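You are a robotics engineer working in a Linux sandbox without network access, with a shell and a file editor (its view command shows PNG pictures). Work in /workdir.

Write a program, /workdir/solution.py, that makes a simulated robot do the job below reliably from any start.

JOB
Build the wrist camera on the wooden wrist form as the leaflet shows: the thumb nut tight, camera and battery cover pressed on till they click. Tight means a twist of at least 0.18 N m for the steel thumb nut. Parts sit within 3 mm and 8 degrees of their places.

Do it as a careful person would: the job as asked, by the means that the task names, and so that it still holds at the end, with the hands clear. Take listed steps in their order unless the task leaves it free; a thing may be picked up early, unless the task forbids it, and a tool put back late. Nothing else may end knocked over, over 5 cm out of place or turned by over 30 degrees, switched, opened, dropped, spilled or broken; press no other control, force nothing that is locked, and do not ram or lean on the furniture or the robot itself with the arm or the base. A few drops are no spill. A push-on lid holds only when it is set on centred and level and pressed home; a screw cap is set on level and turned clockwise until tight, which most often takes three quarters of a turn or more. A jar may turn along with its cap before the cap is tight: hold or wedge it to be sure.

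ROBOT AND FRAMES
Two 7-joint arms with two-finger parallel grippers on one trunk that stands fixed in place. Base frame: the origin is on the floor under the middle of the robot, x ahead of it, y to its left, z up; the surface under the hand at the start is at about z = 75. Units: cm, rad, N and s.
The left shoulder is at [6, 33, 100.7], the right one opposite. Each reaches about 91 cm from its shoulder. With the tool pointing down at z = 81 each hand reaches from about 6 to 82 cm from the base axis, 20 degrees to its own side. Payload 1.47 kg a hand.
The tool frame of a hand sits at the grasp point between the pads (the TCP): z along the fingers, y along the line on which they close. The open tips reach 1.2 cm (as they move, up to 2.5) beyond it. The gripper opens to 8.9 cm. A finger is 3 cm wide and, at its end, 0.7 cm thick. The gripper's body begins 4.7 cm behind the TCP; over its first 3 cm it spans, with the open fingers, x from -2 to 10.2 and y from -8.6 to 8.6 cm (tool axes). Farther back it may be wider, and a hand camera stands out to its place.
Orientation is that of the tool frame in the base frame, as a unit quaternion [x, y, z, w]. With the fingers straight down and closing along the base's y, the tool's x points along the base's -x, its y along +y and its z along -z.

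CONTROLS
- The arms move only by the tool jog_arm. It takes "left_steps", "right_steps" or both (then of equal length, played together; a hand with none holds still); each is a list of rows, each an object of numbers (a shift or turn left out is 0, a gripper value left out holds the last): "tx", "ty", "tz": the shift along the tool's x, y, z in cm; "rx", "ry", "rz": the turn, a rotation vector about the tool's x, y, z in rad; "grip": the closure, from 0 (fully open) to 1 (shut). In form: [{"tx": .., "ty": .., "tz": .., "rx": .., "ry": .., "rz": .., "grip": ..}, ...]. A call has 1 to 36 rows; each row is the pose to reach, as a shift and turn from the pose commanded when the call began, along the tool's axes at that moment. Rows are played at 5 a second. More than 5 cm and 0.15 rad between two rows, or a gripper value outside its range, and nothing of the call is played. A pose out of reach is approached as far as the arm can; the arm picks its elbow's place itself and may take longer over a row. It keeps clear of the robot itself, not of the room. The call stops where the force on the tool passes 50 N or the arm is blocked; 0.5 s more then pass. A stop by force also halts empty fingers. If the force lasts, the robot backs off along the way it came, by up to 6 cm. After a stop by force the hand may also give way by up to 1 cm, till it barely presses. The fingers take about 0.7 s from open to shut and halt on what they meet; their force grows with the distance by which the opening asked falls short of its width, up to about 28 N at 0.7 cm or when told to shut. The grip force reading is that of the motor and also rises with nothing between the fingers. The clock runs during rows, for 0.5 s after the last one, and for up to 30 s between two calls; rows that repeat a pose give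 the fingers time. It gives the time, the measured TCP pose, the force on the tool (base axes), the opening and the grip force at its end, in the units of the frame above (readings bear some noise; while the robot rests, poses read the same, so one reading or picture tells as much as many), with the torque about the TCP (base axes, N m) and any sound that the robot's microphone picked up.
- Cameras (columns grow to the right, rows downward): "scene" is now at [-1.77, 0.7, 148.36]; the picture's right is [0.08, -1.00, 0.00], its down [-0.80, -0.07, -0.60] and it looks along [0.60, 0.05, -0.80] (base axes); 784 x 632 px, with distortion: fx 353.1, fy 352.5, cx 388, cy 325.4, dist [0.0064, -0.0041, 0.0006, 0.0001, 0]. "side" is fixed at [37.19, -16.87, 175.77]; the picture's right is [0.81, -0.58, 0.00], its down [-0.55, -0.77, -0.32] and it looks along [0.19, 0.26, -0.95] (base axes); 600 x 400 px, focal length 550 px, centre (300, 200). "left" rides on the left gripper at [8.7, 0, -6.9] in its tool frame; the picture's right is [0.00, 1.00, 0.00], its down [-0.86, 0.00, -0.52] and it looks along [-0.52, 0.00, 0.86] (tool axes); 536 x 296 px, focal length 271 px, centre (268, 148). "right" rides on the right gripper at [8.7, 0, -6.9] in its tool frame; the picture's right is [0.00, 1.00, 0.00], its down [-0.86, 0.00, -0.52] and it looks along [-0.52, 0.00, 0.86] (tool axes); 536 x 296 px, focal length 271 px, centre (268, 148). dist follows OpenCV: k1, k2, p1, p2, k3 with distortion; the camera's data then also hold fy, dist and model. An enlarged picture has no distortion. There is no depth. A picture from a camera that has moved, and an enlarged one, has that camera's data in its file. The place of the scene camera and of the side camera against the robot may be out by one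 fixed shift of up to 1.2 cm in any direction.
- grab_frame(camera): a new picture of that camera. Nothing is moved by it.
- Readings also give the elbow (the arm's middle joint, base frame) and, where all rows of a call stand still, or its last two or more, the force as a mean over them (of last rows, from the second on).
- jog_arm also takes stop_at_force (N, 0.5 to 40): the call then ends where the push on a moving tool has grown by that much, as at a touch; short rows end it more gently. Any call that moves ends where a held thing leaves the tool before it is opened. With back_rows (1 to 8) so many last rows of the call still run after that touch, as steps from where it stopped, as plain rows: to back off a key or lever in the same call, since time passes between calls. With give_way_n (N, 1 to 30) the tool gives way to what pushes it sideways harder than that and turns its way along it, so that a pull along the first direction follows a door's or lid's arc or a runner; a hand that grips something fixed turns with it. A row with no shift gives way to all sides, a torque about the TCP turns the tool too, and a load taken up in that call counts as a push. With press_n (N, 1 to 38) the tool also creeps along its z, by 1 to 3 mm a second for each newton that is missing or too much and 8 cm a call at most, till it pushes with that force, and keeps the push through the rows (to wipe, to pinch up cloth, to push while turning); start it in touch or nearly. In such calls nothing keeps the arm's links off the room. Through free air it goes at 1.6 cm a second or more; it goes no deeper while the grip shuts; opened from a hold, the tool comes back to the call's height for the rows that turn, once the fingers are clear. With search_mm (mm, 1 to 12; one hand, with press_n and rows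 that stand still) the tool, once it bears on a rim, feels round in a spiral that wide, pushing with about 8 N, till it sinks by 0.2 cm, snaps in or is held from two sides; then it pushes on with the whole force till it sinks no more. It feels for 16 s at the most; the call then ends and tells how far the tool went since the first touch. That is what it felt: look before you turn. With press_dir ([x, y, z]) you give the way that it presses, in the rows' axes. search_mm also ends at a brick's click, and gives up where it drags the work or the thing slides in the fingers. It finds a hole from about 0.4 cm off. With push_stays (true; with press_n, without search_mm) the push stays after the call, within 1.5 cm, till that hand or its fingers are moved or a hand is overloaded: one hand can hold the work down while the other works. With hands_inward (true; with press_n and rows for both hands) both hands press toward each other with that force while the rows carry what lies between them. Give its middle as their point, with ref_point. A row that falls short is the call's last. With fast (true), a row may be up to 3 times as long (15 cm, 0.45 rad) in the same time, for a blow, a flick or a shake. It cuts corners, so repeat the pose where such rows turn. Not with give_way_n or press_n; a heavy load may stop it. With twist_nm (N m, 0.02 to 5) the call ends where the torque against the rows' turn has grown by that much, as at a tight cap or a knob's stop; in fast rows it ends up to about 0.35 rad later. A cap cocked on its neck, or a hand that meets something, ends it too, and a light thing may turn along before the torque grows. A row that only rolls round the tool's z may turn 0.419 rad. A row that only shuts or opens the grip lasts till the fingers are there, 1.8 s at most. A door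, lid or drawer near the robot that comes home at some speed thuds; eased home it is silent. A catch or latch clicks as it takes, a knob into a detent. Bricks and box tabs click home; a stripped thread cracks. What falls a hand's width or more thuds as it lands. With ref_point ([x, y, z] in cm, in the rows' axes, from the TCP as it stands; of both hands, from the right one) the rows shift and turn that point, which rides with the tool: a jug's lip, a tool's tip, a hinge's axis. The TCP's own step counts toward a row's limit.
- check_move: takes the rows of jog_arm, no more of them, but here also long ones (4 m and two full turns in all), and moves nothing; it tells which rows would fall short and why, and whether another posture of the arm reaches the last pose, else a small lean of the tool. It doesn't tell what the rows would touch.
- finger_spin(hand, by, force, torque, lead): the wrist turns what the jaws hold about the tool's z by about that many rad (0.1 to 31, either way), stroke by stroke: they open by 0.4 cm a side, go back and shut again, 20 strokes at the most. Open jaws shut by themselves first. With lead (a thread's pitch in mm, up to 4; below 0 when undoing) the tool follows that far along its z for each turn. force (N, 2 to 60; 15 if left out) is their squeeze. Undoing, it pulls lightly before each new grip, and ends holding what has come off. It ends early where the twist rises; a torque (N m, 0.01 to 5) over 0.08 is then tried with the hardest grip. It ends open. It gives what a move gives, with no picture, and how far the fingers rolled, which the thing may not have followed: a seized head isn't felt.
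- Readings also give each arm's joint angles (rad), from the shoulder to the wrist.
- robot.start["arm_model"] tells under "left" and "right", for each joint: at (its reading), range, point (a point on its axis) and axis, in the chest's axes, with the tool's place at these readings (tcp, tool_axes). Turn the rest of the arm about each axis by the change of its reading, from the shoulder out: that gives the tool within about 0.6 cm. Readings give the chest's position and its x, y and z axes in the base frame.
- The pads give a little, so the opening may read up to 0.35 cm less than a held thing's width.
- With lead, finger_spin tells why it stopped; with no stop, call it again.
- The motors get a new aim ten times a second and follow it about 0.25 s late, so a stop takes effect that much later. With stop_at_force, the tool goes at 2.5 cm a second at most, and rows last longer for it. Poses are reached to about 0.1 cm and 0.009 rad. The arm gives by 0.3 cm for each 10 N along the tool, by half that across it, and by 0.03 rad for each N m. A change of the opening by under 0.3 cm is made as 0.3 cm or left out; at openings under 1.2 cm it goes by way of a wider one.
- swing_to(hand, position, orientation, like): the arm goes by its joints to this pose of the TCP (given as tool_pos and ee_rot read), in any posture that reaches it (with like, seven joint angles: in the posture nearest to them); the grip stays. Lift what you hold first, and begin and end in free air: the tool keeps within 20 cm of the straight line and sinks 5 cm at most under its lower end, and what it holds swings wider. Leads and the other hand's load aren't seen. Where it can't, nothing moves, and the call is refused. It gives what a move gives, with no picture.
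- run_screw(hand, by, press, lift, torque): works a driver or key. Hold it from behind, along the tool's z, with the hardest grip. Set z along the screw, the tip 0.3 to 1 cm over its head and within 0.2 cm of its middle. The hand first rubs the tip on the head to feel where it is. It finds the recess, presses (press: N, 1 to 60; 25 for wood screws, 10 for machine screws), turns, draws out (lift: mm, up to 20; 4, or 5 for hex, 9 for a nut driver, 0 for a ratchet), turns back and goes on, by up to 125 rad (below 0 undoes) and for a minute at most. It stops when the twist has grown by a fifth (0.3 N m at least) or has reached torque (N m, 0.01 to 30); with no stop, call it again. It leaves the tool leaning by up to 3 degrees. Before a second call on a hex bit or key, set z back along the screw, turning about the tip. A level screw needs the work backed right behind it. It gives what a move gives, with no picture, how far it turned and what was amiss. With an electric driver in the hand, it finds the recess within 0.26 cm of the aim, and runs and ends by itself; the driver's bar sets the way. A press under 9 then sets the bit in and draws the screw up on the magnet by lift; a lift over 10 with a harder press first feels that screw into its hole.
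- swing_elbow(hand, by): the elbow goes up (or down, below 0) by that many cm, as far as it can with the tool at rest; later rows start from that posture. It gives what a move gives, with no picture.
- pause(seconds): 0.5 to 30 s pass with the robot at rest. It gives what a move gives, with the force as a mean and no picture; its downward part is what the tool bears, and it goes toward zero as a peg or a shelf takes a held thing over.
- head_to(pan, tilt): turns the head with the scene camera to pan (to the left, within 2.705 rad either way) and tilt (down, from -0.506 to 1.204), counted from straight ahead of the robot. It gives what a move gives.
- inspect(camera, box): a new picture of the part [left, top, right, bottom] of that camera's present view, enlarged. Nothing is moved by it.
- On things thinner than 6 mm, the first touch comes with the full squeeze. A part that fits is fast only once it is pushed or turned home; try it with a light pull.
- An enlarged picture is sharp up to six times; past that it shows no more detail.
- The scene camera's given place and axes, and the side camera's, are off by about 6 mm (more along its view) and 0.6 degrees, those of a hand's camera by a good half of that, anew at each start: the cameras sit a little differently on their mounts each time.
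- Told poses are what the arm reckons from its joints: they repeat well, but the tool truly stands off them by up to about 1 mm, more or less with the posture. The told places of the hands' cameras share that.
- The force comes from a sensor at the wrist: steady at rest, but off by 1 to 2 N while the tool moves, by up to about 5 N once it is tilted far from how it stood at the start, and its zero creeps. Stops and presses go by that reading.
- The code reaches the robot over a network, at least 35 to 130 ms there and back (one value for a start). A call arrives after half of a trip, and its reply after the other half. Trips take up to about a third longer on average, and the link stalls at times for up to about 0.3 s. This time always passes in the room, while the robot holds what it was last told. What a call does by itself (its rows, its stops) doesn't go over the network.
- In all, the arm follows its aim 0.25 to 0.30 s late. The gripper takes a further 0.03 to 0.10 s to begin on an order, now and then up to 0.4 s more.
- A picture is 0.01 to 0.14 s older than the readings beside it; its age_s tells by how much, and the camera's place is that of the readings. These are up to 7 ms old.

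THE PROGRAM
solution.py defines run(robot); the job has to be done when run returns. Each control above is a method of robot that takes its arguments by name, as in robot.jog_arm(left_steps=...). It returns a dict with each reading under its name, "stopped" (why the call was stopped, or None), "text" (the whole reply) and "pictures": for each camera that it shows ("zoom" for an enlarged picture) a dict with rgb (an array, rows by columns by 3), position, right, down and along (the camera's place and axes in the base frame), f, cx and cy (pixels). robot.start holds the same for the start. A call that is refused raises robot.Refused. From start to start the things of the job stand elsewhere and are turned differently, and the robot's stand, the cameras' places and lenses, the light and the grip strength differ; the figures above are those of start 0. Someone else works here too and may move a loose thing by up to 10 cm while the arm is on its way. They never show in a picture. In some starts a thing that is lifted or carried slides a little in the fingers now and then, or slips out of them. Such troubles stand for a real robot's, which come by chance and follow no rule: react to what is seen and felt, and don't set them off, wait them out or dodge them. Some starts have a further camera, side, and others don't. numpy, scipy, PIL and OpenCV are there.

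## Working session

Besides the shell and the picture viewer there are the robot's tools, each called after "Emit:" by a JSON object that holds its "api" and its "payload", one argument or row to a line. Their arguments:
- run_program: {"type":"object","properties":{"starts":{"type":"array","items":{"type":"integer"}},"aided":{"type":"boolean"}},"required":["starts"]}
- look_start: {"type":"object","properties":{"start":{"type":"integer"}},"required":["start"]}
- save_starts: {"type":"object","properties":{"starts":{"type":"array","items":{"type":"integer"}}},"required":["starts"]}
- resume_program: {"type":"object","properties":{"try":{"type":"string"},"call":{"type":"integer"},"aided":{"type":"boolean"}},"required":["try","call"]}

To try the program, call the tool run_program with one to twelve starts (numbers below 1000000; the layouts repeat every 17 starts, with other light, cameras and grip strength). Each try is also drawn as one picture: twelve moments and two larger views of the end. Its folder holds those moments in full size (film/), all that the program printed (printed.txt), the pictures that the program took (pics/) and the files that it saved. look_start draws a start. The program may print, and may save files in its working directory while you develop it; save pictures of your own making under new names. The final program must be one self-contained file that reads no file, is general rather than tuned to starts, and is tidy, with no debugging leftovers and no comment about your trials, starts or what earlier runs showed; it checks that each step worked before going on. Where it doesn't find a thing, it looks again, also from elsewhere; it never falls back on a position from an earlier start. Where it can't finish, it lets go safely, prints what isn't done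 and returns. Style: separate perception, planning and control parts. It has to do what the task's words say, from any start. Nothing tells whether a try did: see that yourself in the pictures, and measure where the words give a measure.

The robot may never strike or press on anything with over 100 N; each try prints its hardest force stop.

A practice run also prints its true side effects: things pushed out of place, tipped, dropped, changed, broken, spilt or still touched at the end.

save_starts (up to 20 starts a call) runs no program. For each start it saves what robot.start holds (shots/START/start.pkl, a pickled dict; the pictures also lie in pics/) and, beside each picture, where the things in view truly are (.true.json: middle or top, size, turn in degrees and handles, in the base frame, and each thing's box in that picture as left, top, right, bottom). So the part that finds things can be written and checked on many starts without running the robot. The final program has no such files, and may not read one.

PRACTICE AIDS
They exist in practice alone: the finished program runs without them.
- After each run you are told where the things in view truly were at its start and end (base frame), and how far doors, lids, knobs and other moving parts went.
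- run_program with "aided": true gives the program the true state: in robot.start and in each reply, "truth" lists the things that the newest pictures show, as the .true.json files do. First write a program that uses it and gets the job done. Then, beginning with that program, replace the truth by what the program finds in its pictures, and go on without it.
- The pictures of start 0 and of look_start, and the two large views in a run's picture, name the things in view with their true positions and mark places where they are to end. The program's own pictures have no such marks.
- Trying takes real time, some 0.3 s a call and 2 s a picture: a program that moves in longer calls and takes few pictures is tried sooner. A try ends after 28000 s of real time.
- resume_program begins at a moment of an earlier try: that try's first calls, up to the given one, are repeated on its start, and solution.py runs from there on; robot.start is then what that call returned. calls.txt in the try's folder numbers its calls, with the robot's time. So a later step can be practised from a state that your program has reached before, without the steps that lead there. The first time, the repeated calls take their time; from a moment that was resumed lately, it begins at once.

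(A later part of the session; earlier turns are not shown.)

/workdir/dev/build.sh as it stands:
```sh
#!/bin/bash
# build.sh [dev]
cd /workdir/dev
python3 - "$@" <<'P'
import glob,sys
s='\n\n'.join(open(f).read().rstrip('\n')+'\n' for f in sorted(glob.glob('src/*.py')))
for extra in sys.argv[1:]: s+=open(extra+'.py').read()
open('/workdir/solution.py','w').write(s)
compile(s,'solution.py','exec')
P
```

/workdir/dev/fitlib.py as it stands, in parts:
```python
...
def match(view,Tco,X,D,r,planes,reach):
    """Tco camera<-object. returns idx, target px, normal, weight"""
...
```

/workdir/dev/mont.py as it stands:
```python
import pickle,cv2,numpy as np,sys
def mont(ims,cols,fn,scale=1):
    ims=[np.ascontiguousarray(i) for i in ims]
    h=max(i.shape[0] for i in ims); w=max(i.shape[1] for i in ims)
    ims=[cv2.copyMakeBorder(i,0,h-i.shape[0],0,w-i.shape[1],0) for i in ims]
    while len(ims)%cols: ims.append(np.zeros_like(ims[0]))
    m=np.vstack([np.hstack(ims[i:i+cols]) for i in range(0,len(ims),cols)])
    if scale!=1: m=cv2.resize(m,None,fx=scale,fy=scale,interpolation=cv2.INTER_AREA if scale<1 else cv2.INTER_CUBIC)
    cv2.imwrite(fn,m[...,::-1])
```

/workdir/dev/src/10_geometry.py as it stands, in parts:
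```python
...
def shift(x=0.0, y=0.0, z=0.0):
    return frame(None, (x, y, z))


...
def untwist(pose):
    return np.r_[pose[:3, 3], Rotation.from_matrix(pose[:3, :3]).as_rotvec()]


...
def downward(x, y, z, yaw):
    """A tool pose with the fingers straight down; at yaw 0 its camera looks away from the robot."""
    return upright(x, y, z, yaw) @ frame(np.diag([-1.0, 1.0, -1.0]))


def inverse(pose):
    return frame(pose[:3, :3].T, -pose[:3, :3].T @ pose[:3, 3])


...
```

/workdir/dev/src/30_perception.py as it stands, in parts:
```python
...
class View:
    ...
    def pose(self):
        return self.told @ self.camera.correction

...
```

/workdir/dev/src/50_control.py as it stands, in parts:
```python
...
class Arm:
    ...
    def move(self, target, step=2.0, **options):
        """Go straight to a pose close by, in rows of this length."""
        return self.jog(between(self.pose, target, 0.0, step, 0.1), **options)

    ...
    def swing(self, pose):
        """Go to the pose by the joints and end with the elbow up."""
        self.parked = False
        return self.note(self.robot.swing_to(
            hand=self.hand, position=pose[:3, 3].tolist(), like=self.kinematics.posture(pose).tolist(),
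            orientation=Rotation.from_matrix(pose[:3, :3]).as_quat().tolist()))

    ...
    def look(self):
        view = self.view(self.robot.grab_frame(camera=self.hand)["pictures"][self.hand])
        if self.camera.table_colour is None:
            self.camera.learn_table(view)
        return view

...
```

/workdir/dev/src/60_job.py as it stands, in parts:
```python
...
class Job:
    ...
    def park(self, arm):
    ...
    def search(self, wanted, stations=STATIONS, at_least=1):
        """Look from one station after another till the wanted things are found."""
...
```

View /workdir/runs/011_start0/film.png

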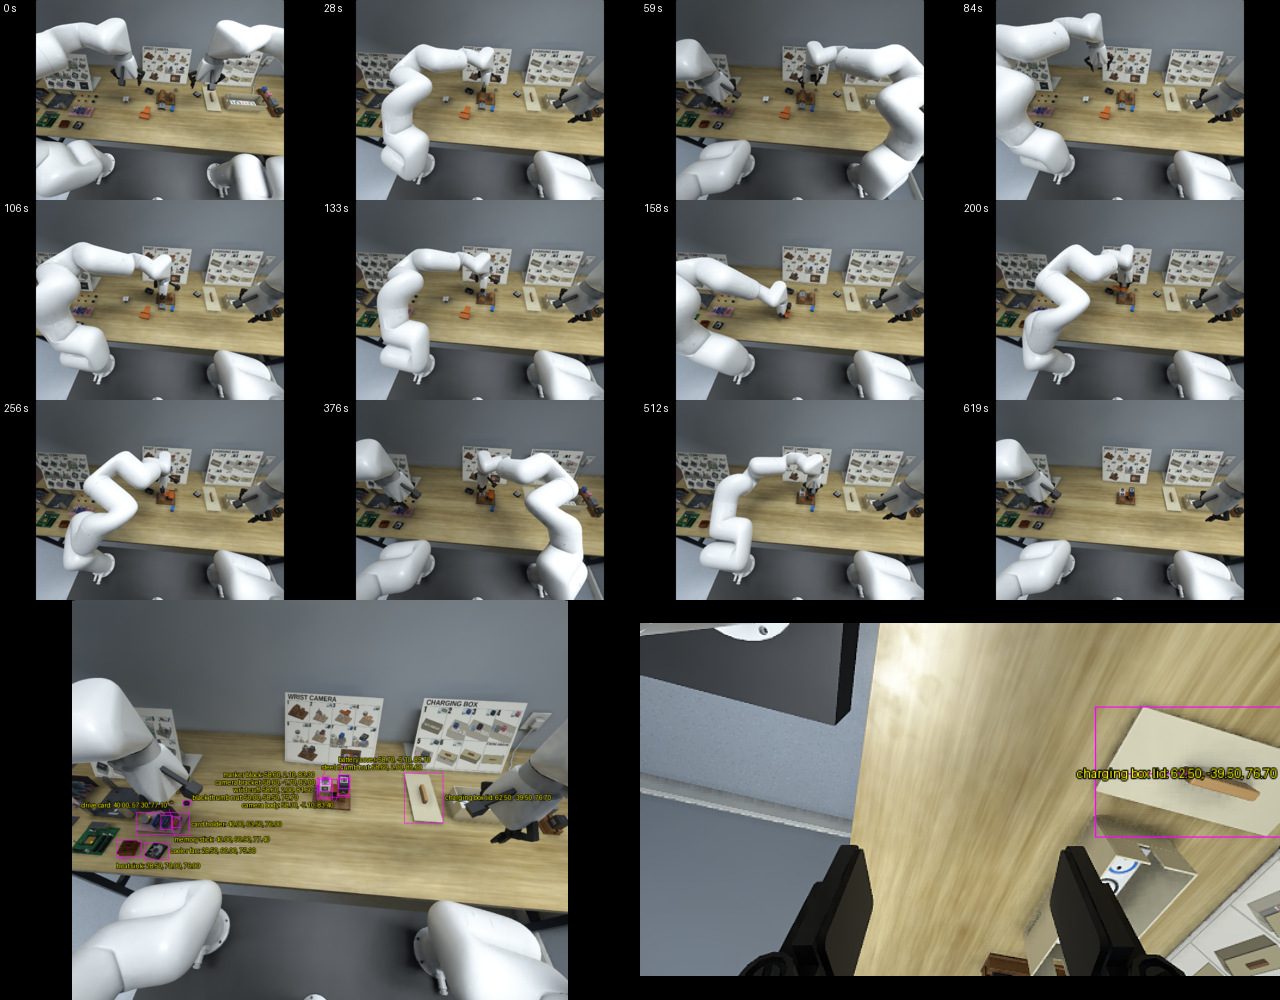

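```bash
cd /workdir/dev; cat > lg.py <<'E'
import sys,re
# lg.py run first last [all]
a,b=int(sys.argv[2]),int(sys.argv[3]); al=len(sys.argv)>4
for l in open(f'/workdir/runs/{sys.argv[1]}/log.txt'):
    m=re.match(r'\[\s*(\d+)',l)
    if m and not a<=int(m.group(1))<=b: continue
    l=re.sub(r'"\w+ joints allow[^"]*"(: \[[^\]]*\])?,? ?','',l.rstrip()); l=re.sub(r"'\w+_mean force': \[[^\]]*\],? ?",'',l)
    l=re.sub(r'STOP \{.*','STOP',l).replace('[]  {}','').replace('{} ','')
    l=re.sub(r'; the commanded pose[^\'"]*','',l)
    if not al:
        if re.search(r'(jog_arm|swing_to) \w+ \d* ->',l) and 'STOP' not in l: continue
        l=re.sub(r' q \[[^\]]*\]','',l)
    print(l[:int(__import__('os').environ.get('W',330))])
E
python3 lg.py 011_start0 109 129; W=700 python3 lg.py 011_start0 195 385 | grep -v "locate"
```

```text
[ 109  127.4] fit[measure] ov13 wrist form (58.65,2.00,75.00 yaw0.2 tilt0.0) sup 0.81 seen 1.05 moved [ 0.002 -0.001 -0.001 -0.    -0.    -0.   ]
[ 110  127.4] fit[check_load] ov14 wrist cuff (58.65,1.94,81.32 yaw86.7 tilt0.3) sup 0.95 seen 0.33 moved [-0.003  0.02  -0.029  0.005 -0.001 -0.058]  truth c[58.5, 2.0, 85.8] yaw-93.0 tilt0 z[81.4, 90.2]
[ 110  127.4] load change [ 0.014 -0.017  0.029 -0.005 -0.001  0.058] in part frame [-0.003  0.02  -0.029  0.005 -0.001 -0.058]
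[ 111  132.6]    jog_arm left 20 {'stop_at_force': 5} -> [58.64, 2.07, 86.8] w 0.55 F [-0.6, 0.0, -0.5] M [0.0, -0.11, 0.01] 
[ 112  137.2]    jog_arm left 18 {'stop_at_force': 5} -> [58.61, 2.1, 85.07] w 0.55 F [-0.5, 0.2, 0.3] M [-0.02, -0.07, 0.0] ["stopped in row 18 (left hand): the force on the tool changed by as much as was asked's line, as far along as the tool got"] STOP
[ 113  137.2] insert height 0.06694137048998527  truth c[58.5, 2.0, 81.6] yaw-90.0 tilt0 z[77.2, 86.0]
[ 117  141.6] fit[measure] ov15 wrist cuff (58.66,1.99,77.18 yaw90.0 tilt0.1) sup 0.93 seen 0.61 moved [-0.004  0.009  0.015  0.001 -0.001 -0.   ]  truth c[58.5, 2.0, 81.6] yaw-90.0 tilt0 z[77.2, 86.0]
[ 117  141.6] PICK camera bracket left 0 seat (58.66,1.99,81.08 yaw-90.0 tilt0.1) real 66
[ 120  148.6] locate camera bracket (47.54,13.02,75.00 yaw170.3 tilt0.0)  truth c[43.7, 13.6, 75.8] yaw172.0 tilt0 z[75.0, 76.7]
[ 122  150.4] locate camera bracket (47.55,13.02,75.00 yaw171.3 tilt0.0)  truth c[43.7, 13.6, 75.8] yaw172.0 tilt0 z[75.0, 76.7]
[ 125  154.4]    jog_arm left 8 {'stop_at_force': 6} -> [40.4, 14.24, 77.9] w 5.88 F [-0.2, 0.3, -0.1] M [-0.05, -0.04, 0.01] 
[ 127  156.0] fit[pick] ov16 camera bracket (47.52,12.96,75.00 yaw171.3 tilt0.0) sup 0.79 seen 0.61 moved [ 0.022  0.071 -0.001 -0.     0.     0.   ]  truth c[43.7, 13.5, 75.9] yaw172.0 tilt0 z[75.0, 76.7]
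[ 129  160.5]    jog_arm left 20 -> [45.34, 7.3, 85.25] w 0.0 F [-0.4, 0.1, -0.1] M [-0.02, -0.06, -0.01] ['stopped in row 11 (left hand): the held thing left the tool'] STOP
[ 129  160.5] SETBACK in insert stopped in row 11 (left hand): the held thing left the tool
[ 197  246.3] fit[measure] ov24 wrist cuff (58.73,2.02,77.19 yaw90.6 tilt0.3) sup 0.78 seen 0.54 moved [-0.001 -0.029  0.003 -0.003  0.001  0.012]  truth c[58.5, 2.0, 81.6] yaw-90.0 tilt0 z[77.2, 86.0]
[ 198  246.3] fit[check_load] ov25 marker block (58.74,2.06,88.52 yaw89.5 tilt0.5) sup 0.96 seen 0.40 moved [ 0.09  -0.006 -0.091 -0.    -0.005 -0.002]  truth c[58.5, 2.0, 90.2] yaw89.0 tilt0 z[88.6, 91.8]
[ 198  246.3] load change [-0.075 -0.005  0.091  0.    -0.005  0.002] in part frame [ 0.09  -0.006 -0.091 -0.    -0.005 -0.002]
[ 200  249.0] fit[measure] ov26 wrist cuff (58.74,2.02,77.19 yaw90.7 tilt0.4) sup 0.77 seen 0.60 moved [-0.002 -0.011 -0.003 -0.002  0.     0.   ]  truth c[58.5, 2.0, 81.6] yaw-90.0 tilt0 z[77.2, 86.0]
[ 201  249.0] fit[check_load] ov27 marker block (58.72,2.06,86.28 yaw90.5 tilt0.4) sup 0.97 seen 0.40 moved [ 0.087 -0.007 -0.089 -0.001 -0.004 -0.002]  truth c[58.5, 2.0, 88.0] yaw90.0 tilt0 z[86.3, 89.6]
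[ 201  249.0] load change [-0.073 -0.005  0.089  0.001 -0.004  0.002] in part frame [ 0.087 -0.007 -0.089 -0.001 -0.004 -0.002]
[ 206  256.3]    jog_arm left 20 {'stop_at_force': 5} -> [58.64, 2.05, 87.57] w 4.39 F [0.1, 0.3, -0.5] M [-0.03, 0.02, 0.0] 
[ 207  260.9]    jog_arm left 20 {'stop_at_force': 5} -> [58.56, 2.13, 85.24] w 4.39 F [-0.4, 0.4, 3.1] M [-0.04, 0.06, -0.01] 
[ 208  262.3]    jog_arm left 4 {'stop_at_force': 5} -> [58.59, 2.11, 85.24] w 4.39 F [0.1, 0.3, 1.4] M [-0.07, 0.03, -0.01] ["stopped in row 3 (left hand): the force on the tool changed by as much as was asked's line, as far along as the tool got"] STOP
[ 209  262.3] insert height 0.22467529671118314  truth c[58.5, 2.0, 83.3] yaw90.0 tilt0 z[81.7, 84.9]
[ 213  266.2] fit[measure] ov28 marker block (58.68,2.01,81.69 yaw90.2 tilt0.3) sup 0.95 seen 0.39 moved [ 0.018  0.002 -0.023  0.     0.001 -0.003]  truth c[58.5, 2.0, 83.3] yaw90.0 tilt0 z[81.7, 84.9]
[ 213  266.2] PICK thumb nut right 0 seat (58.69,2.00,84.69 yaw150.7 tilt0.4) real 126
[ 229  289.3]    jog_arm right 9 {'stop_at_force': 6} -> [69.27, -9.59, 77.73] w 3.91 F [-0.4, 0.2, 0.7] M [-0.02, -0.05, 0.0] 
[ 231  290.4] fit[pick] ov29 thumb nut (69.40,-9.64,75.00 yaw0.3 tilt0.0) sup 0.97 seen 0.77 moved [-0.029 -0.056 -0.    -0.    -0.    -0.005]  truth c[69.2, -9.6, 75.8] yaw-105.0 tilt0 z[75.0, 76.5]
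[ 239  302.8] fit[measure] ov30 wrist cuff (58.56,2.18,77.18 yaw90.3 tilt0.4) sup 0.78 seen 1.06 moved [ 0.162  0.171 -0.007  0.    -0.001 -0.006]  truth c[58.5, 2.0, 81.6] yaw-90.0 tilt0 z[77.2, 86.0]
[ 240  302.8] fit[check_load] ov31 thumb nut (58.67,1.96,88.43 yaw150.7 tilt0.6) sup 0.96 seen 0.77 moved [-0.038  0.054 -0.058  0.002  0.004 -0.   ]  truth c[58.6, 1.8, 89.3] yaw46.0 tilt0 z[88.5, 90.0]
[ 240  302.8] load change [-0.056 -0.     0.058 -0.002 -0.004  0.   ] in part frame [-0.038  0.054 -0.058  0.002  0.004 -0.   ]
[ 242  304.5] fit[measure] ov32 wrist cuff (58.52,2.16,77.13 yaw90.0 tilt0.3) sup 0.81 seen 1.26 moved [-0.018  0.041 -0.052  0.002  0.003 -0.006]  truth c[58.5, 2.0, 81.6] yaw-90.0 tilt0 z[77.2, 86.0]
[ 243  304.5] fit[check_load] ov33 thumb nut (58.54,2.03,86.44 yaw150.7 tilt0.5) sup 0.96 seen 0.77 moved [-0.038  0.061 -0.053  0.007  0.004 -0.   ]  truth c[58.5, 1.9, 87.3] yaw46.0 tilt0 z[86.5, 88.0]
[ 243  304.5] load change [-0.049  0.002  0.053  0.    -0.008  0.   ] in part frame [-0.038  0.061 -0.053  0.007  0.004 -0.   ]
[ 252  312.2]    jog_arm right 17 {'stop_at_force': 5} -> [58.42, 2.04, 88.21] w 2.69 F [-0.1, 0.0, 0.9] M [0.03, 0.03, 0.0] ["stopped in row 12 (right hand): the force on the tool changed by as much as was asked's line, as far along as the tool got"] STOP
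[ 253  312.2] insert height 0.8210329809944028  truth c[58.4, 2.0, 86.2] yaw46.0 tilt0 z[85.5, 87.0]
[ 254  375.7]    finger_spin right  {'by': 31, 'force': 15, 'torque': 0.3, 'lead': 1.0} -> [58.51, 2.16, 88.14] w 4.13 F [-0.4, -0.3, 0.4] M [0.05, -0.06, -0.01] ['fingers rolled: 19.373', 'strokes: 7']  {'fingers rolled': 19.373, 'strokes': 7}
[ 255  435.4]    finger_spin right  {'by': 31, 'force': 15, 'torque': 0.3, 'lead': 1.0} -> [58.44, 2.11, 88.02] w 4.13 F [-0.6, 0.4, 0.3] M [-0.06, -0.08, 0.0] ['fingers rolled: 15.882', 'strokes: 6']  {'fingers rolled': 15.882, 'strokes': 6}
[ 256  459.5]    finger_spin right  {'by': 31, 'force': 15, 'torque': 0.3, 'lead': 1.0} -> [58.45, 2.09, 88.01] w 4.08 F [-0.4, -0.1, 0.1] M [0.02, -0.06, -0.01] ['fingers rolled: 2.443', 'strokes: 3', 'stopped: the twist at the wrist rose to the torque asked for'] STOP
[ 260  462.9] fit[measure] ov34 thumb nut (58.65,1.91,85.23 yaw89.9 tilt0.6) sup 0.84 seen 0.91 moved [-0.225 -0.098 -0.016 -0.     0.001 -0.001]  truth c[58.5, 2.0, 85.6] yaw16.0 tilt0 z[84.9, 86.4]
[ 260  462.9] PICK camera body left 0 seat (58.48,-5.26,82.12 yaw-89.7 tilt0.7) real 246
[ 269  483.5]    jog_arm left 11 {'stop_at_force': 6} -> [65.06, 13.98, 79.1] w 5.23 F [-0.1, 0.2, -0.1] M [-0.03, 0.0, -0.01] 
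[ 271  485.1] fit[pick] ov35 camera body (65.11,13.93,74.99 yaw159.6 tilt0.0) sup 0.72 seen 0.51 moved [ 0.01  -0.047 -0.003 -0.     0.     0.   ]  truth c[65.1, 14.2, 76.7] yaw159.0 tilt0 z[75.0, 78.5]
[ 278  498.9] fit[measure] ov36 camera bracket (58.46,1.82,81.69 yaw-89.6 tilt0.3) sup 0.56 seen 0.71 moved [ 0.117  0.011 -0.06  -0.006 -0.002  0.002]  truth c[58.6, -1.7, 82.0] yaw-88.0 tilt0 z[81.2, 82.9]
[ 279  498.9] fit[check_load] ov37 camera body (58.58,-5.35,85.83 yaw-90.2 tilt5.8) sup 0.62 seen 0.51 moved [ 0.032  0.068  0.009  0.079 -0.042 -0.005]  truth c[58.1, -5.3, 87.0] yaw-90.0 tilt1 z[85.2, 88.9]
[ 279  498.9] load change [ 0.255  0.139  0.008  0.042 -0.079  0.005] in part frame [ 0.032  0.068  0.009  0.079 -0.042 -0.005]
[ 281  500.6] fit[measure] ov38 camera bracket (58.49,1.83,81.60 yaw-89.3 tilt0.1) sup 0.56 seen 0.92 moved [-0.014  0.028 -0.086 -0.005 -0.001  0.006]  truth c[58.6, -1.7, 82.0] yaw-88.0 tilt0 z[81.2, 82.9]
[ 282  500.6] fit[check_load] ov39 camera body (58.49,-5.36,83.92 yaw-90.6 tilt5.1) sup 0.69 seen 0.52 moved [ 0.049  0.012  0.058  0.074 -0.045 -0.012]  truth c[58.1, -5.3, 85.1] yaw-90.0 tilt1 z[83.3, 86.9]
[ 282  500.6] load change [ 0.289  0.135 -0.042  0.045 -0.074  0.012] in part frame [ 0.049  0.012  0.058  0.074 -0.045 -0.012]
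[ 291  507.3]    jog_arm left 17 {'stop_at_force': 5} -> [58.58, -5.38, 87.53] w 4.01 F [-0.2, 0.3, 0.8] M [0.02, -0.02, -0.01] ["stopped in row 8 (left hand): the force on the tool changed by as much as was asked's line, as far along as the tool got"] STOP
[ 292  507.3] insert height 1.452376662705504  truth c[58.2, -5.4, 84.6] yaw-90.0 tilt0 z[82.9, 86.4]
[ 293  510.5]    jog_arm left 12 {'press_n': 25} -> [58.66, -5.2, 86.26] w 4.01 F [-6.1, 9.4, 24.4] M [0.29, 0.21, 0.03] ['heard: snap']  {'heard': 'snap'}
[ 297  515.2] fit[measure] ov40 camera body (58.57,-5.24,82.08 yaw-89.1 tilt0.3) sup 0.55 seen 0.57 moved [-0.047 -0.148 -0.096 -0.     0.    -0.   ]  truth c[58.3, -5.2, 83.4] yaw-89.0 tilt0 z[81.7, 85.2]
[ 297  515.2] PICK battery right 0 seat (58.57,-5.25,83.68 yaw-89.1 tilt0.3) real 277
[ 310  532.9]    jog_arm right 7 {'stop_at_force': 6} -> [48.02, -6.71, 79.45] w 3.79 F [-0.3, 0.5, 0.5] M [-0.07, -0.05, 0.0] 
[ 312  534.0] fit[pick] ov41 battery (48.00,-6.69,75.00 yaw75.0 tilt0.0) sup 0.87 seen 0.35 moved [-0.006 -0.003 -0.001  0.    -0.     0.   ]  truth c[48.0, -6.8, 76.3] yaw-105.0 tilt0 z[75.0, 77.7]
[ 320  545.8] fit[measure] ov42 camera body (58.87,-5.22,82.06 yaw-89.1 tilt0.1) sup 0.51 seen 1.45 moved [-0.022  0.299 -0.028 -0.004 -0.001 -0.001]  truth c[58.3, -5.2, 83.4] yaw-89.0 tilt0 z[81.7, 85.2]
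[ 321  545.8] fit[check_load] ov43 battery (58.43,-5.26,87.78 yaw-88.9 tilt0.2) sup 0.90 seen 0.34 moved [ 0.015 -0.159 -0.345 -0.003 -0.007  0.002]  truth c[58.4, -5.4, 89.3] yaw91.0 tilt0 z[87.9, 90.6]
[ 321  545.8] load change [-0.146 -0.014  0.345 -0.007 -0.003 -0.002] in part frame [ 0.015 -0.159 -0.345 -0.003 -0.007  0.002]
[ 323  547.5] fit[measure] ov44 camera body (58.90,-5.14,81.84 yaw-89.3 tilt0.8) sup 0.67 seen 1.63 moved [-0.078  0.026 -0.214  0.014 -0.    -0.002]  truth c[58.3, -5.2, 83.4] yaw-89.0 tilt0 z[81.7, 85.2]
[ 324  547.5] fit[check_load] ov45 battery (58.72,-5.16,85.69 yaw-89.7 tilt0.7) sup 0.91 seen 0.34 moved [-0.015 -0.174 -0.357 -0.004  0.005 -0.002]  truth c[58.7, -5.3, 87.2] yaw90.0 tilt0 z[85.8, 88.5]
[ 324  547.5] load change [-0.155  0.006  0.357  0.005 -0.004  0.002] in part frame [-0.015 -0.174 -0.357 -0.004  0.005 -0.002]
[ 333  556.9]    jog_arm right 20 {'stop_at_force': 5} -> [58.69, -5.21, 88.01] w 2.59 F [-0.4, 1.0, 0.6] M [0.0, -0.05, 0.01] 
[ 334  558.5]    jog_arm right 3 {'stop_at_force': 5} -> [58.7, -5.19, 88.01] w 2.59 F [-0.3, 0.8, 1.2] M [0.05, -0.04, -0.03] ["stopped in row 3 (right hand): the force on the tool changed by as much as was asked's line, as far along as the tool got"] STOP
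[ 335  558.5] insert height 0.13326736099344316  truth c[58.6, -5.2, 84.7] yaw91.0 tilt1 z[83.3, 86.1]
[ 339  562.0] fit[measure] ov46 battery (58.97,-5.13,83.54 yaw-89.5 tilt0.9) sup 0.82 seen 0.45 moved [-0.006  0.102 -0.034  0.003 -0.    -0.008]  truth c[58.6, -5.3, 84.6] yaw91.0 tilt0 z[83.3, 86.0]
[ 339  562.0] PICK battery cover right 1 seat (58.85,-5.15,85.04 yaw-89.3 tilt0.8) real 304
[ 353  576.3]    jog_arm right 8 {'stop_at_force': 6} -> [65.45, -27.97, 77.57] w 6.79 F [-0.6, -0.1, 0.1] M [0.0, -0.09, -0.01] 
[ 355  577.9] fit[pick] ov47 battery cover (65.44,-27.91,75.00 yaw134.8 tilt0.0) sup 0.95 seen 0.67 moved [ 0.021  0.047 -0.002 -0.    -0.    -0.01 ]  truth c[65.4, -28.0, 75.8] yaw135.0 tilt0 z[75.0, 76.6]
[ 363  592.3] fit[measure] ov48 camera body (58.78,-5.12,81.69 yaw-89.5 tilt0.8) sup 0.87 seen 1.06 moved [-0.022 -0.122 -0.153 -0.001  0.005 -0.005]  truth c[58.3, -5.2, 83.4] yaw-89.0 tilt0 z[81.7, 85.2]
[ 364  592.3] fit[check_load] ov49 battery cover (58.84,-5.09,88.63 yaw-89.4 tilt0.7) sup 0.96 seen 0.67 moved [-0.043 -0.003 -0.05  -0.004 -0.003  0.002]  truth c[58.7, -5.1, 89.5] yaw-89.0 tilt1 z[88.6, 90.3]
[ 364  592.3] load change [-0.051 -0.007  0.05  -0.004  0.003 -0.002] in part frame [-0.043 -0.003 -0.05  -0.004 -0.003  0.002]
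[ 366  594.2] fit[measure] ov50 camera body (58.76,-5.09,81.65 yaw-89.4 tilt0.8) sup 0.89 seen 1.35 moved [-0.032 -0.011 -0.039 -0.003  0.002  0.002]  truth c[58.3, -5.2, 83.4] yaw-89.0 tilt0 z[81.7, 85.2]
[ 367  594.2] fit[check_load] ov51 battery cover (58.78,-5.10,86.47 yaw-89.4 tilt0.8) sup 0.96 seen 0.67 moved [-0.044 -0.003 -0.049 -0.004 -0.003  0.002]  truth c[58.7, -5.1, 87.3] yaw-89.0 tilt1 z[86.5, 88.2]
[ 367  594.2] load change [-0.05  -0.007  0.049 -0.004  0.003 -0.002] in part frame [-0.044 -0.003 -0.049 -0.004 -0.003  0.002]
[ 376  602.6]    jog_arm right 16 {'stop_at_force': 5} -> [58.72, -5.12, 87.63] w 5.59 F [-0.5, 0.1, 1.1] M [-0.03, -0.02, -0.01] ["stopped in row 16 (right hand): the force on the tool changed by as much as was asked's line, as far along as the tool got"] STOP
[ 377  602.6] insert height 0.1833556548329085  truth c[58.7, -5.1, 85.8] yaw-89.0 tilt1 z[85.0, 86.7]
[ 378  605.8]    jog_arm right 12 {'press_n': 25} -> [58.76, -5.14, 87.43] w 5.59 F [-11.7, -6.9, 24.4] M [-0.13, 0.3, 0.24] ['heard: snap']  {'heard': 'snap'}
[ 382  610.3] fit[measure] ov52 battery cover (58.79,-4.99,84.82 yaw-88.9 tilt0.7) sup 0.93 seen 0.73 moved [-0.103 -0.046 -0.014 -0.001 -0.006  0.004]  truth c[58.7, -5.1, 85.7] yaw-89.0 tilt0 z[84.9, 86.5]
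[ 385  619.1] end real 337
```

```bash
cd /workdir/dev; cat > ovm.py <<'E'
import sys,cv2
from mont import mont
r=sys.argv[1]; ims=[cv2.imread(f'/workdir/runs/{r}/ov_{int(i):03d}.jpg')[...,::-1] for i in sys.argv[2:]]
mont(ims,3,'/workdir/pics/m1.png')
E
python3 ovm.py 011_start0 12 17 19 22 26 33 35 37 38 40 43 48; ls /workdir/runs/011_start0/pics | head; ls /workdir/runs/011_start0/pics | wc -l
```

```text
000_left.json
000_left.png
000_right.json
000_right.png
000_scene.json
000_scene.png
000_side.json
000_side.png
005_left.json
005_left.png
366
```

View /workdir/pics/m1.png

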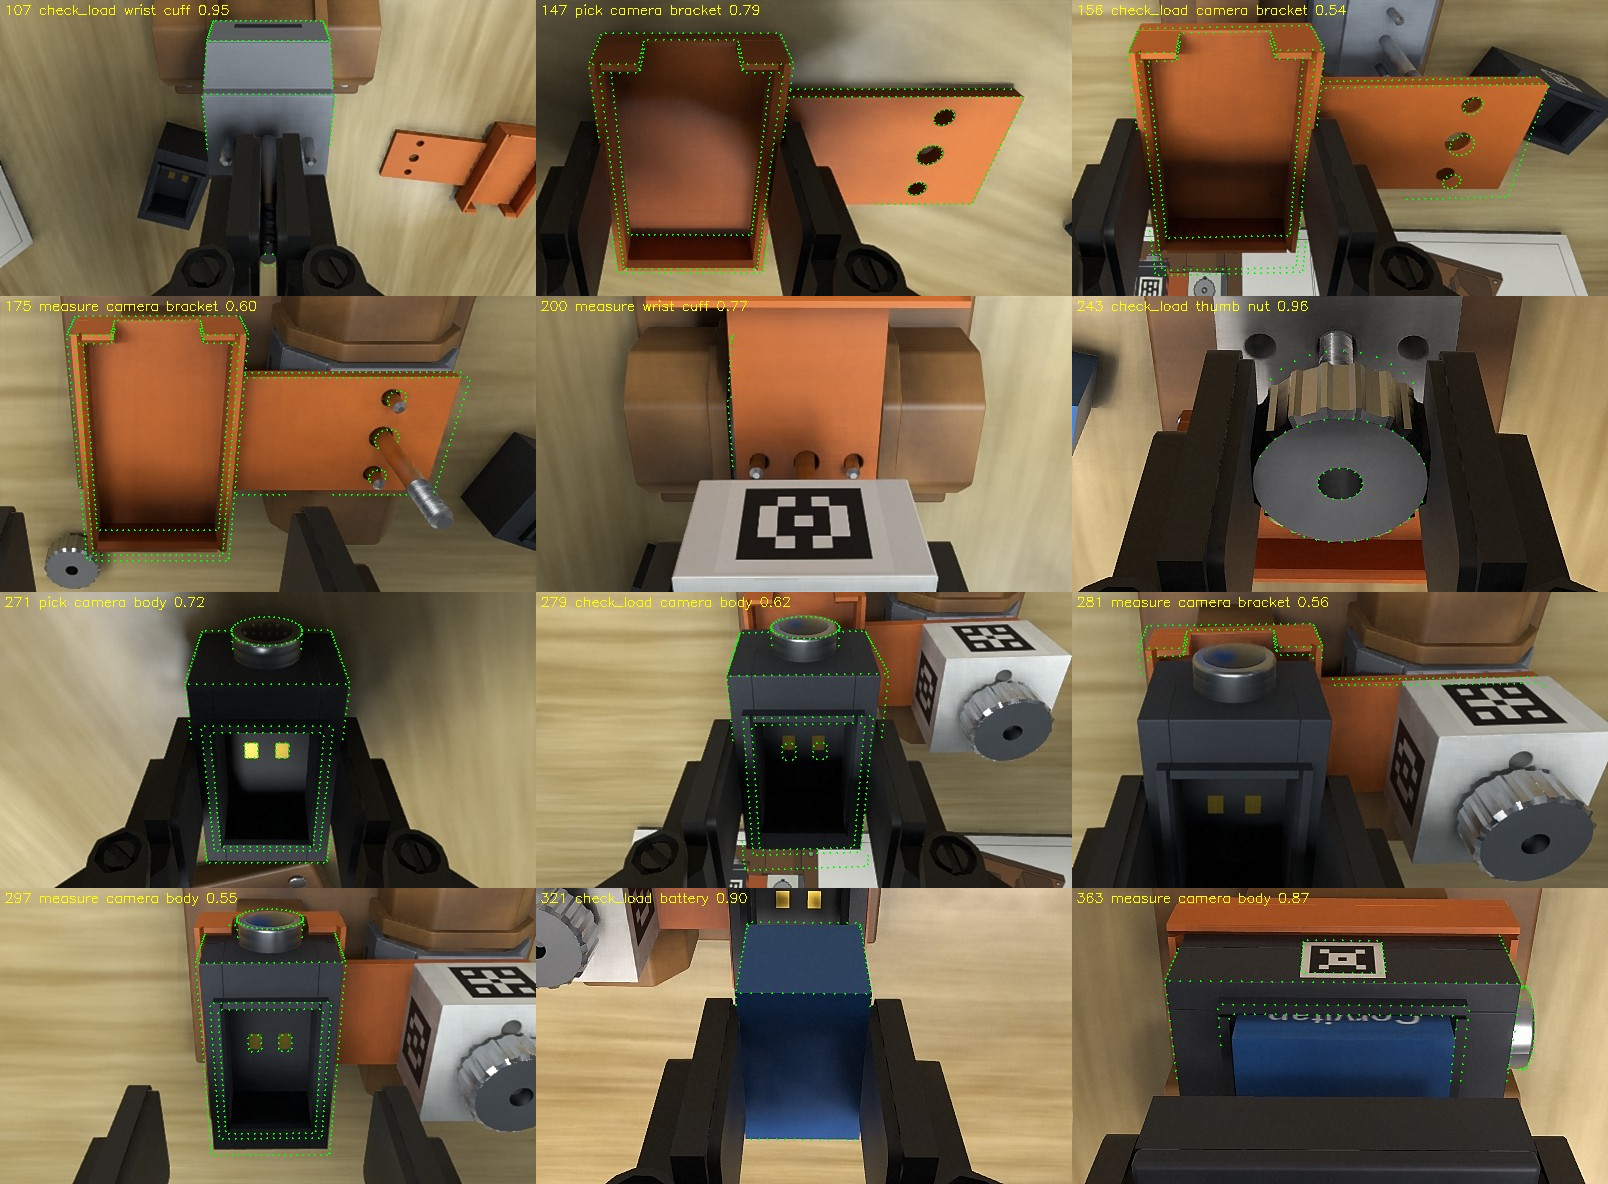

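```bash
cd /workdir/dev; cat > x1.py <<'E'


def run(robot):
    np.set_printoptions(precision=3,suppress=True,linewidth=200)
    job=Job(robot)
    for a in job.arms.values(): job.park(a)
    for hand,x,y,yaw in (('left',60,3,1.57),('left',66,3,0.3),('right',45,-10,-2.0)):
        a=job.arms[hand]
        for mode in ('plain','correct','half'):
            a.swing(downward(x,y,102,yaw)); a.look()
            a.move(downward(x+5,y,97,yaw)@shift(x=3)); a.move(downward(x,y,97,yaw)); a.look(); o=[]
            for z in (96,95.3,94.7,94.2,93.7,93.2,92.2):
                T=downward(x,y,z,yaw)
                if mode=='plain': a.move(shift(z=z-a.pose[2,3])@a.pose,0.25)
                elif mode=='half': a.move(shift(*(a.pose[:2,3]-T[:2,3])*0.4)@T,0.25)
                else: a.move(T,0.25)
                a.look(); e=untwist(inverse(T)@a.pose); o.append(f'{e[0]*10:.1f},{e[1]*10:.1f},{e[2]*10:.1f}/{np.linalg.norm(e[3:])*1000:.0f}')
            print(hand,mode,'  '.join(o))
        job.park(a)
E
./build.sh x1
```

```text
(no output)
```

Emit:
{"api": "run_program", "payload": {
  "starts": [0],
  "aided": true
}}

```text
start 0: the program ran to its end; ended at 159 s after 179 calls; force stops 0; side effects: none; picture: runs/012_start0/film.png
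truly, at the start (base frame, cm): wrist cuff middle [48.8, 1.7, 79.4], turned -91.0 degrees; camera bracket middle [43.7, 13.6, 75.8], turned 172.0 degrees; marker block middle [53.5, 31.6, 76.6], turned 98.0 degrees; camera battery middle [48.0, -6.7, 76.3], turned -105.0 degrees; steel thumb nut middle [69.3, -9.6, 75.7], turned -105.0 degrees; camera body middle [65.1, 14.2, 76.7], turned 159.0 degrees; battery cover middle [65.5, -28.0, 75.8], turned 135.0 degrees; charging box lid middle [62.5, -39.5, 76.7], turned 0.0 degrees
truly, at the end (base frame, cm): wrist cuff middle [48.8, 1.7, 79.4], turned -91.0 degrees; camera bracket middle [43.7, 13.6, 75.8], turned 172.0 degrees; marker block middle [53.5, 31.6, 76.6], turned 98.0 degrees; camera battery middle [48.0, -6.7, 76.3], turned -105.0 degrees; steel thumb nut middle [69.3, -9.6, 75.7], turned -105.0 degrees; camera body middle [65.1, 14.2, 76.7], turned 159.0 degrees; battery cover middle [65.5, -28.0, 75.8], turned 135.0 degrees; drive card middle [40.0, 57.3, 77.1], turned 0.0 degrees; cooler fan middle [28.5, 60.0, 75.6], turned -100.0 degrees; memory stick middle [40.0, 60.9, 77.4], turned -90.0 degrees; card holder middle [40.0, 63.5, 76.0], turned -90.0 degrees; black thumb nut middle [50.0, 58.5, 75.7], turned 90.0 degrees; heat sink middle [28.5, 70.0, 76.0], turned -84.0 degrees; charging box lid middle [62.5, -39.5, 76.7], turned 0.0 degrees
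left plain 0.0,-0.4,0.1/6  0.1,-0.5,-0.2/6  0.0,0.0,-0.4/6  0.1,-0.0,0.2/6  0.3,-0.1,0.3/6  0.2,-0.3,-0.2/6  0.3,-0.5,0.2/6
left correct -0.4,-0.7,0.5/2  0.6,0.2,-0.1/1  0.5,0.2,0.6/2  -0.4,0.3,-0.3/2  0.6,0.6,0.7/2  -0.4,-0.4,-0.7/6  -0.3,0.5,0.5/6
left half 0.2,0.1,-0.4/7  0.3,-0.1,0.5/3  -0.4,0.1,-0.7/7  0.5,-0.0,0.2/7  -0.0,-0.1,-0.3/8  0.0,-0.0,0.9/7  0.1,-0.2,-0.2/6
left plain -1.3,-1.4,-0.4/5  -1.4,-1.1,0.6/5  -1.2,-1.3,-0.0/5  -1.2,-1.1,-0.4/5  -1.4,-1.3,0.1/5  -1.6,-1.2,-0.0/5  -1.4,-1.7,0.0/5
left correct -0.3,-0.4,0.3/5  -0.0,-0.2,-0.0/4  -0.3,0.4,-0.2/5  -0.2,0.3,-0.0/5  0.3,-0.9,-0.2/8  -0.3,0.7,0.2/5  0.5,-0.1,0.4/5
left half -1.0,-0.4,-0.3/4  -0.0,0.0,0.0/4  0.1,0.2,-0.2/5  -0.3,-0.2,0.6/4  -0.0,-0.1,0.1/5  -0.2,-0.3,-0.6/3  0.0,-0.1,-0.3/3
right plain 0.2,-0.2,0.1/2  -0.2,-0.5,-0.4/2  0.0,-0.2,0.2/2  -0.1,-0.0,-0.0/2  -0.0,-0.3,-0.0/2  0.4,0.3,-0.1/2  -0.1,-0.5,0.4/3
right correct -0.5,0.1,-0.8/2  0.3,0.3,0.5/10  0.0,-0.0,-0.4/9  -0.1,-0.1,0.2/3  -0.0,-0.2,0.1/3  0.1,0.0,0.0/9  -0.2,0.3,0.1/3
right half -0.3,0.0,-0.7/2  0.4,0.1,0.3/7  -0.5,-0.5,-0.1/3  -0.0,0.1,-0.1/2  -0.0,0.1,0.0/8  0.5,-0.6,-0.0/7  -0.6,0.1,0.4/3
```

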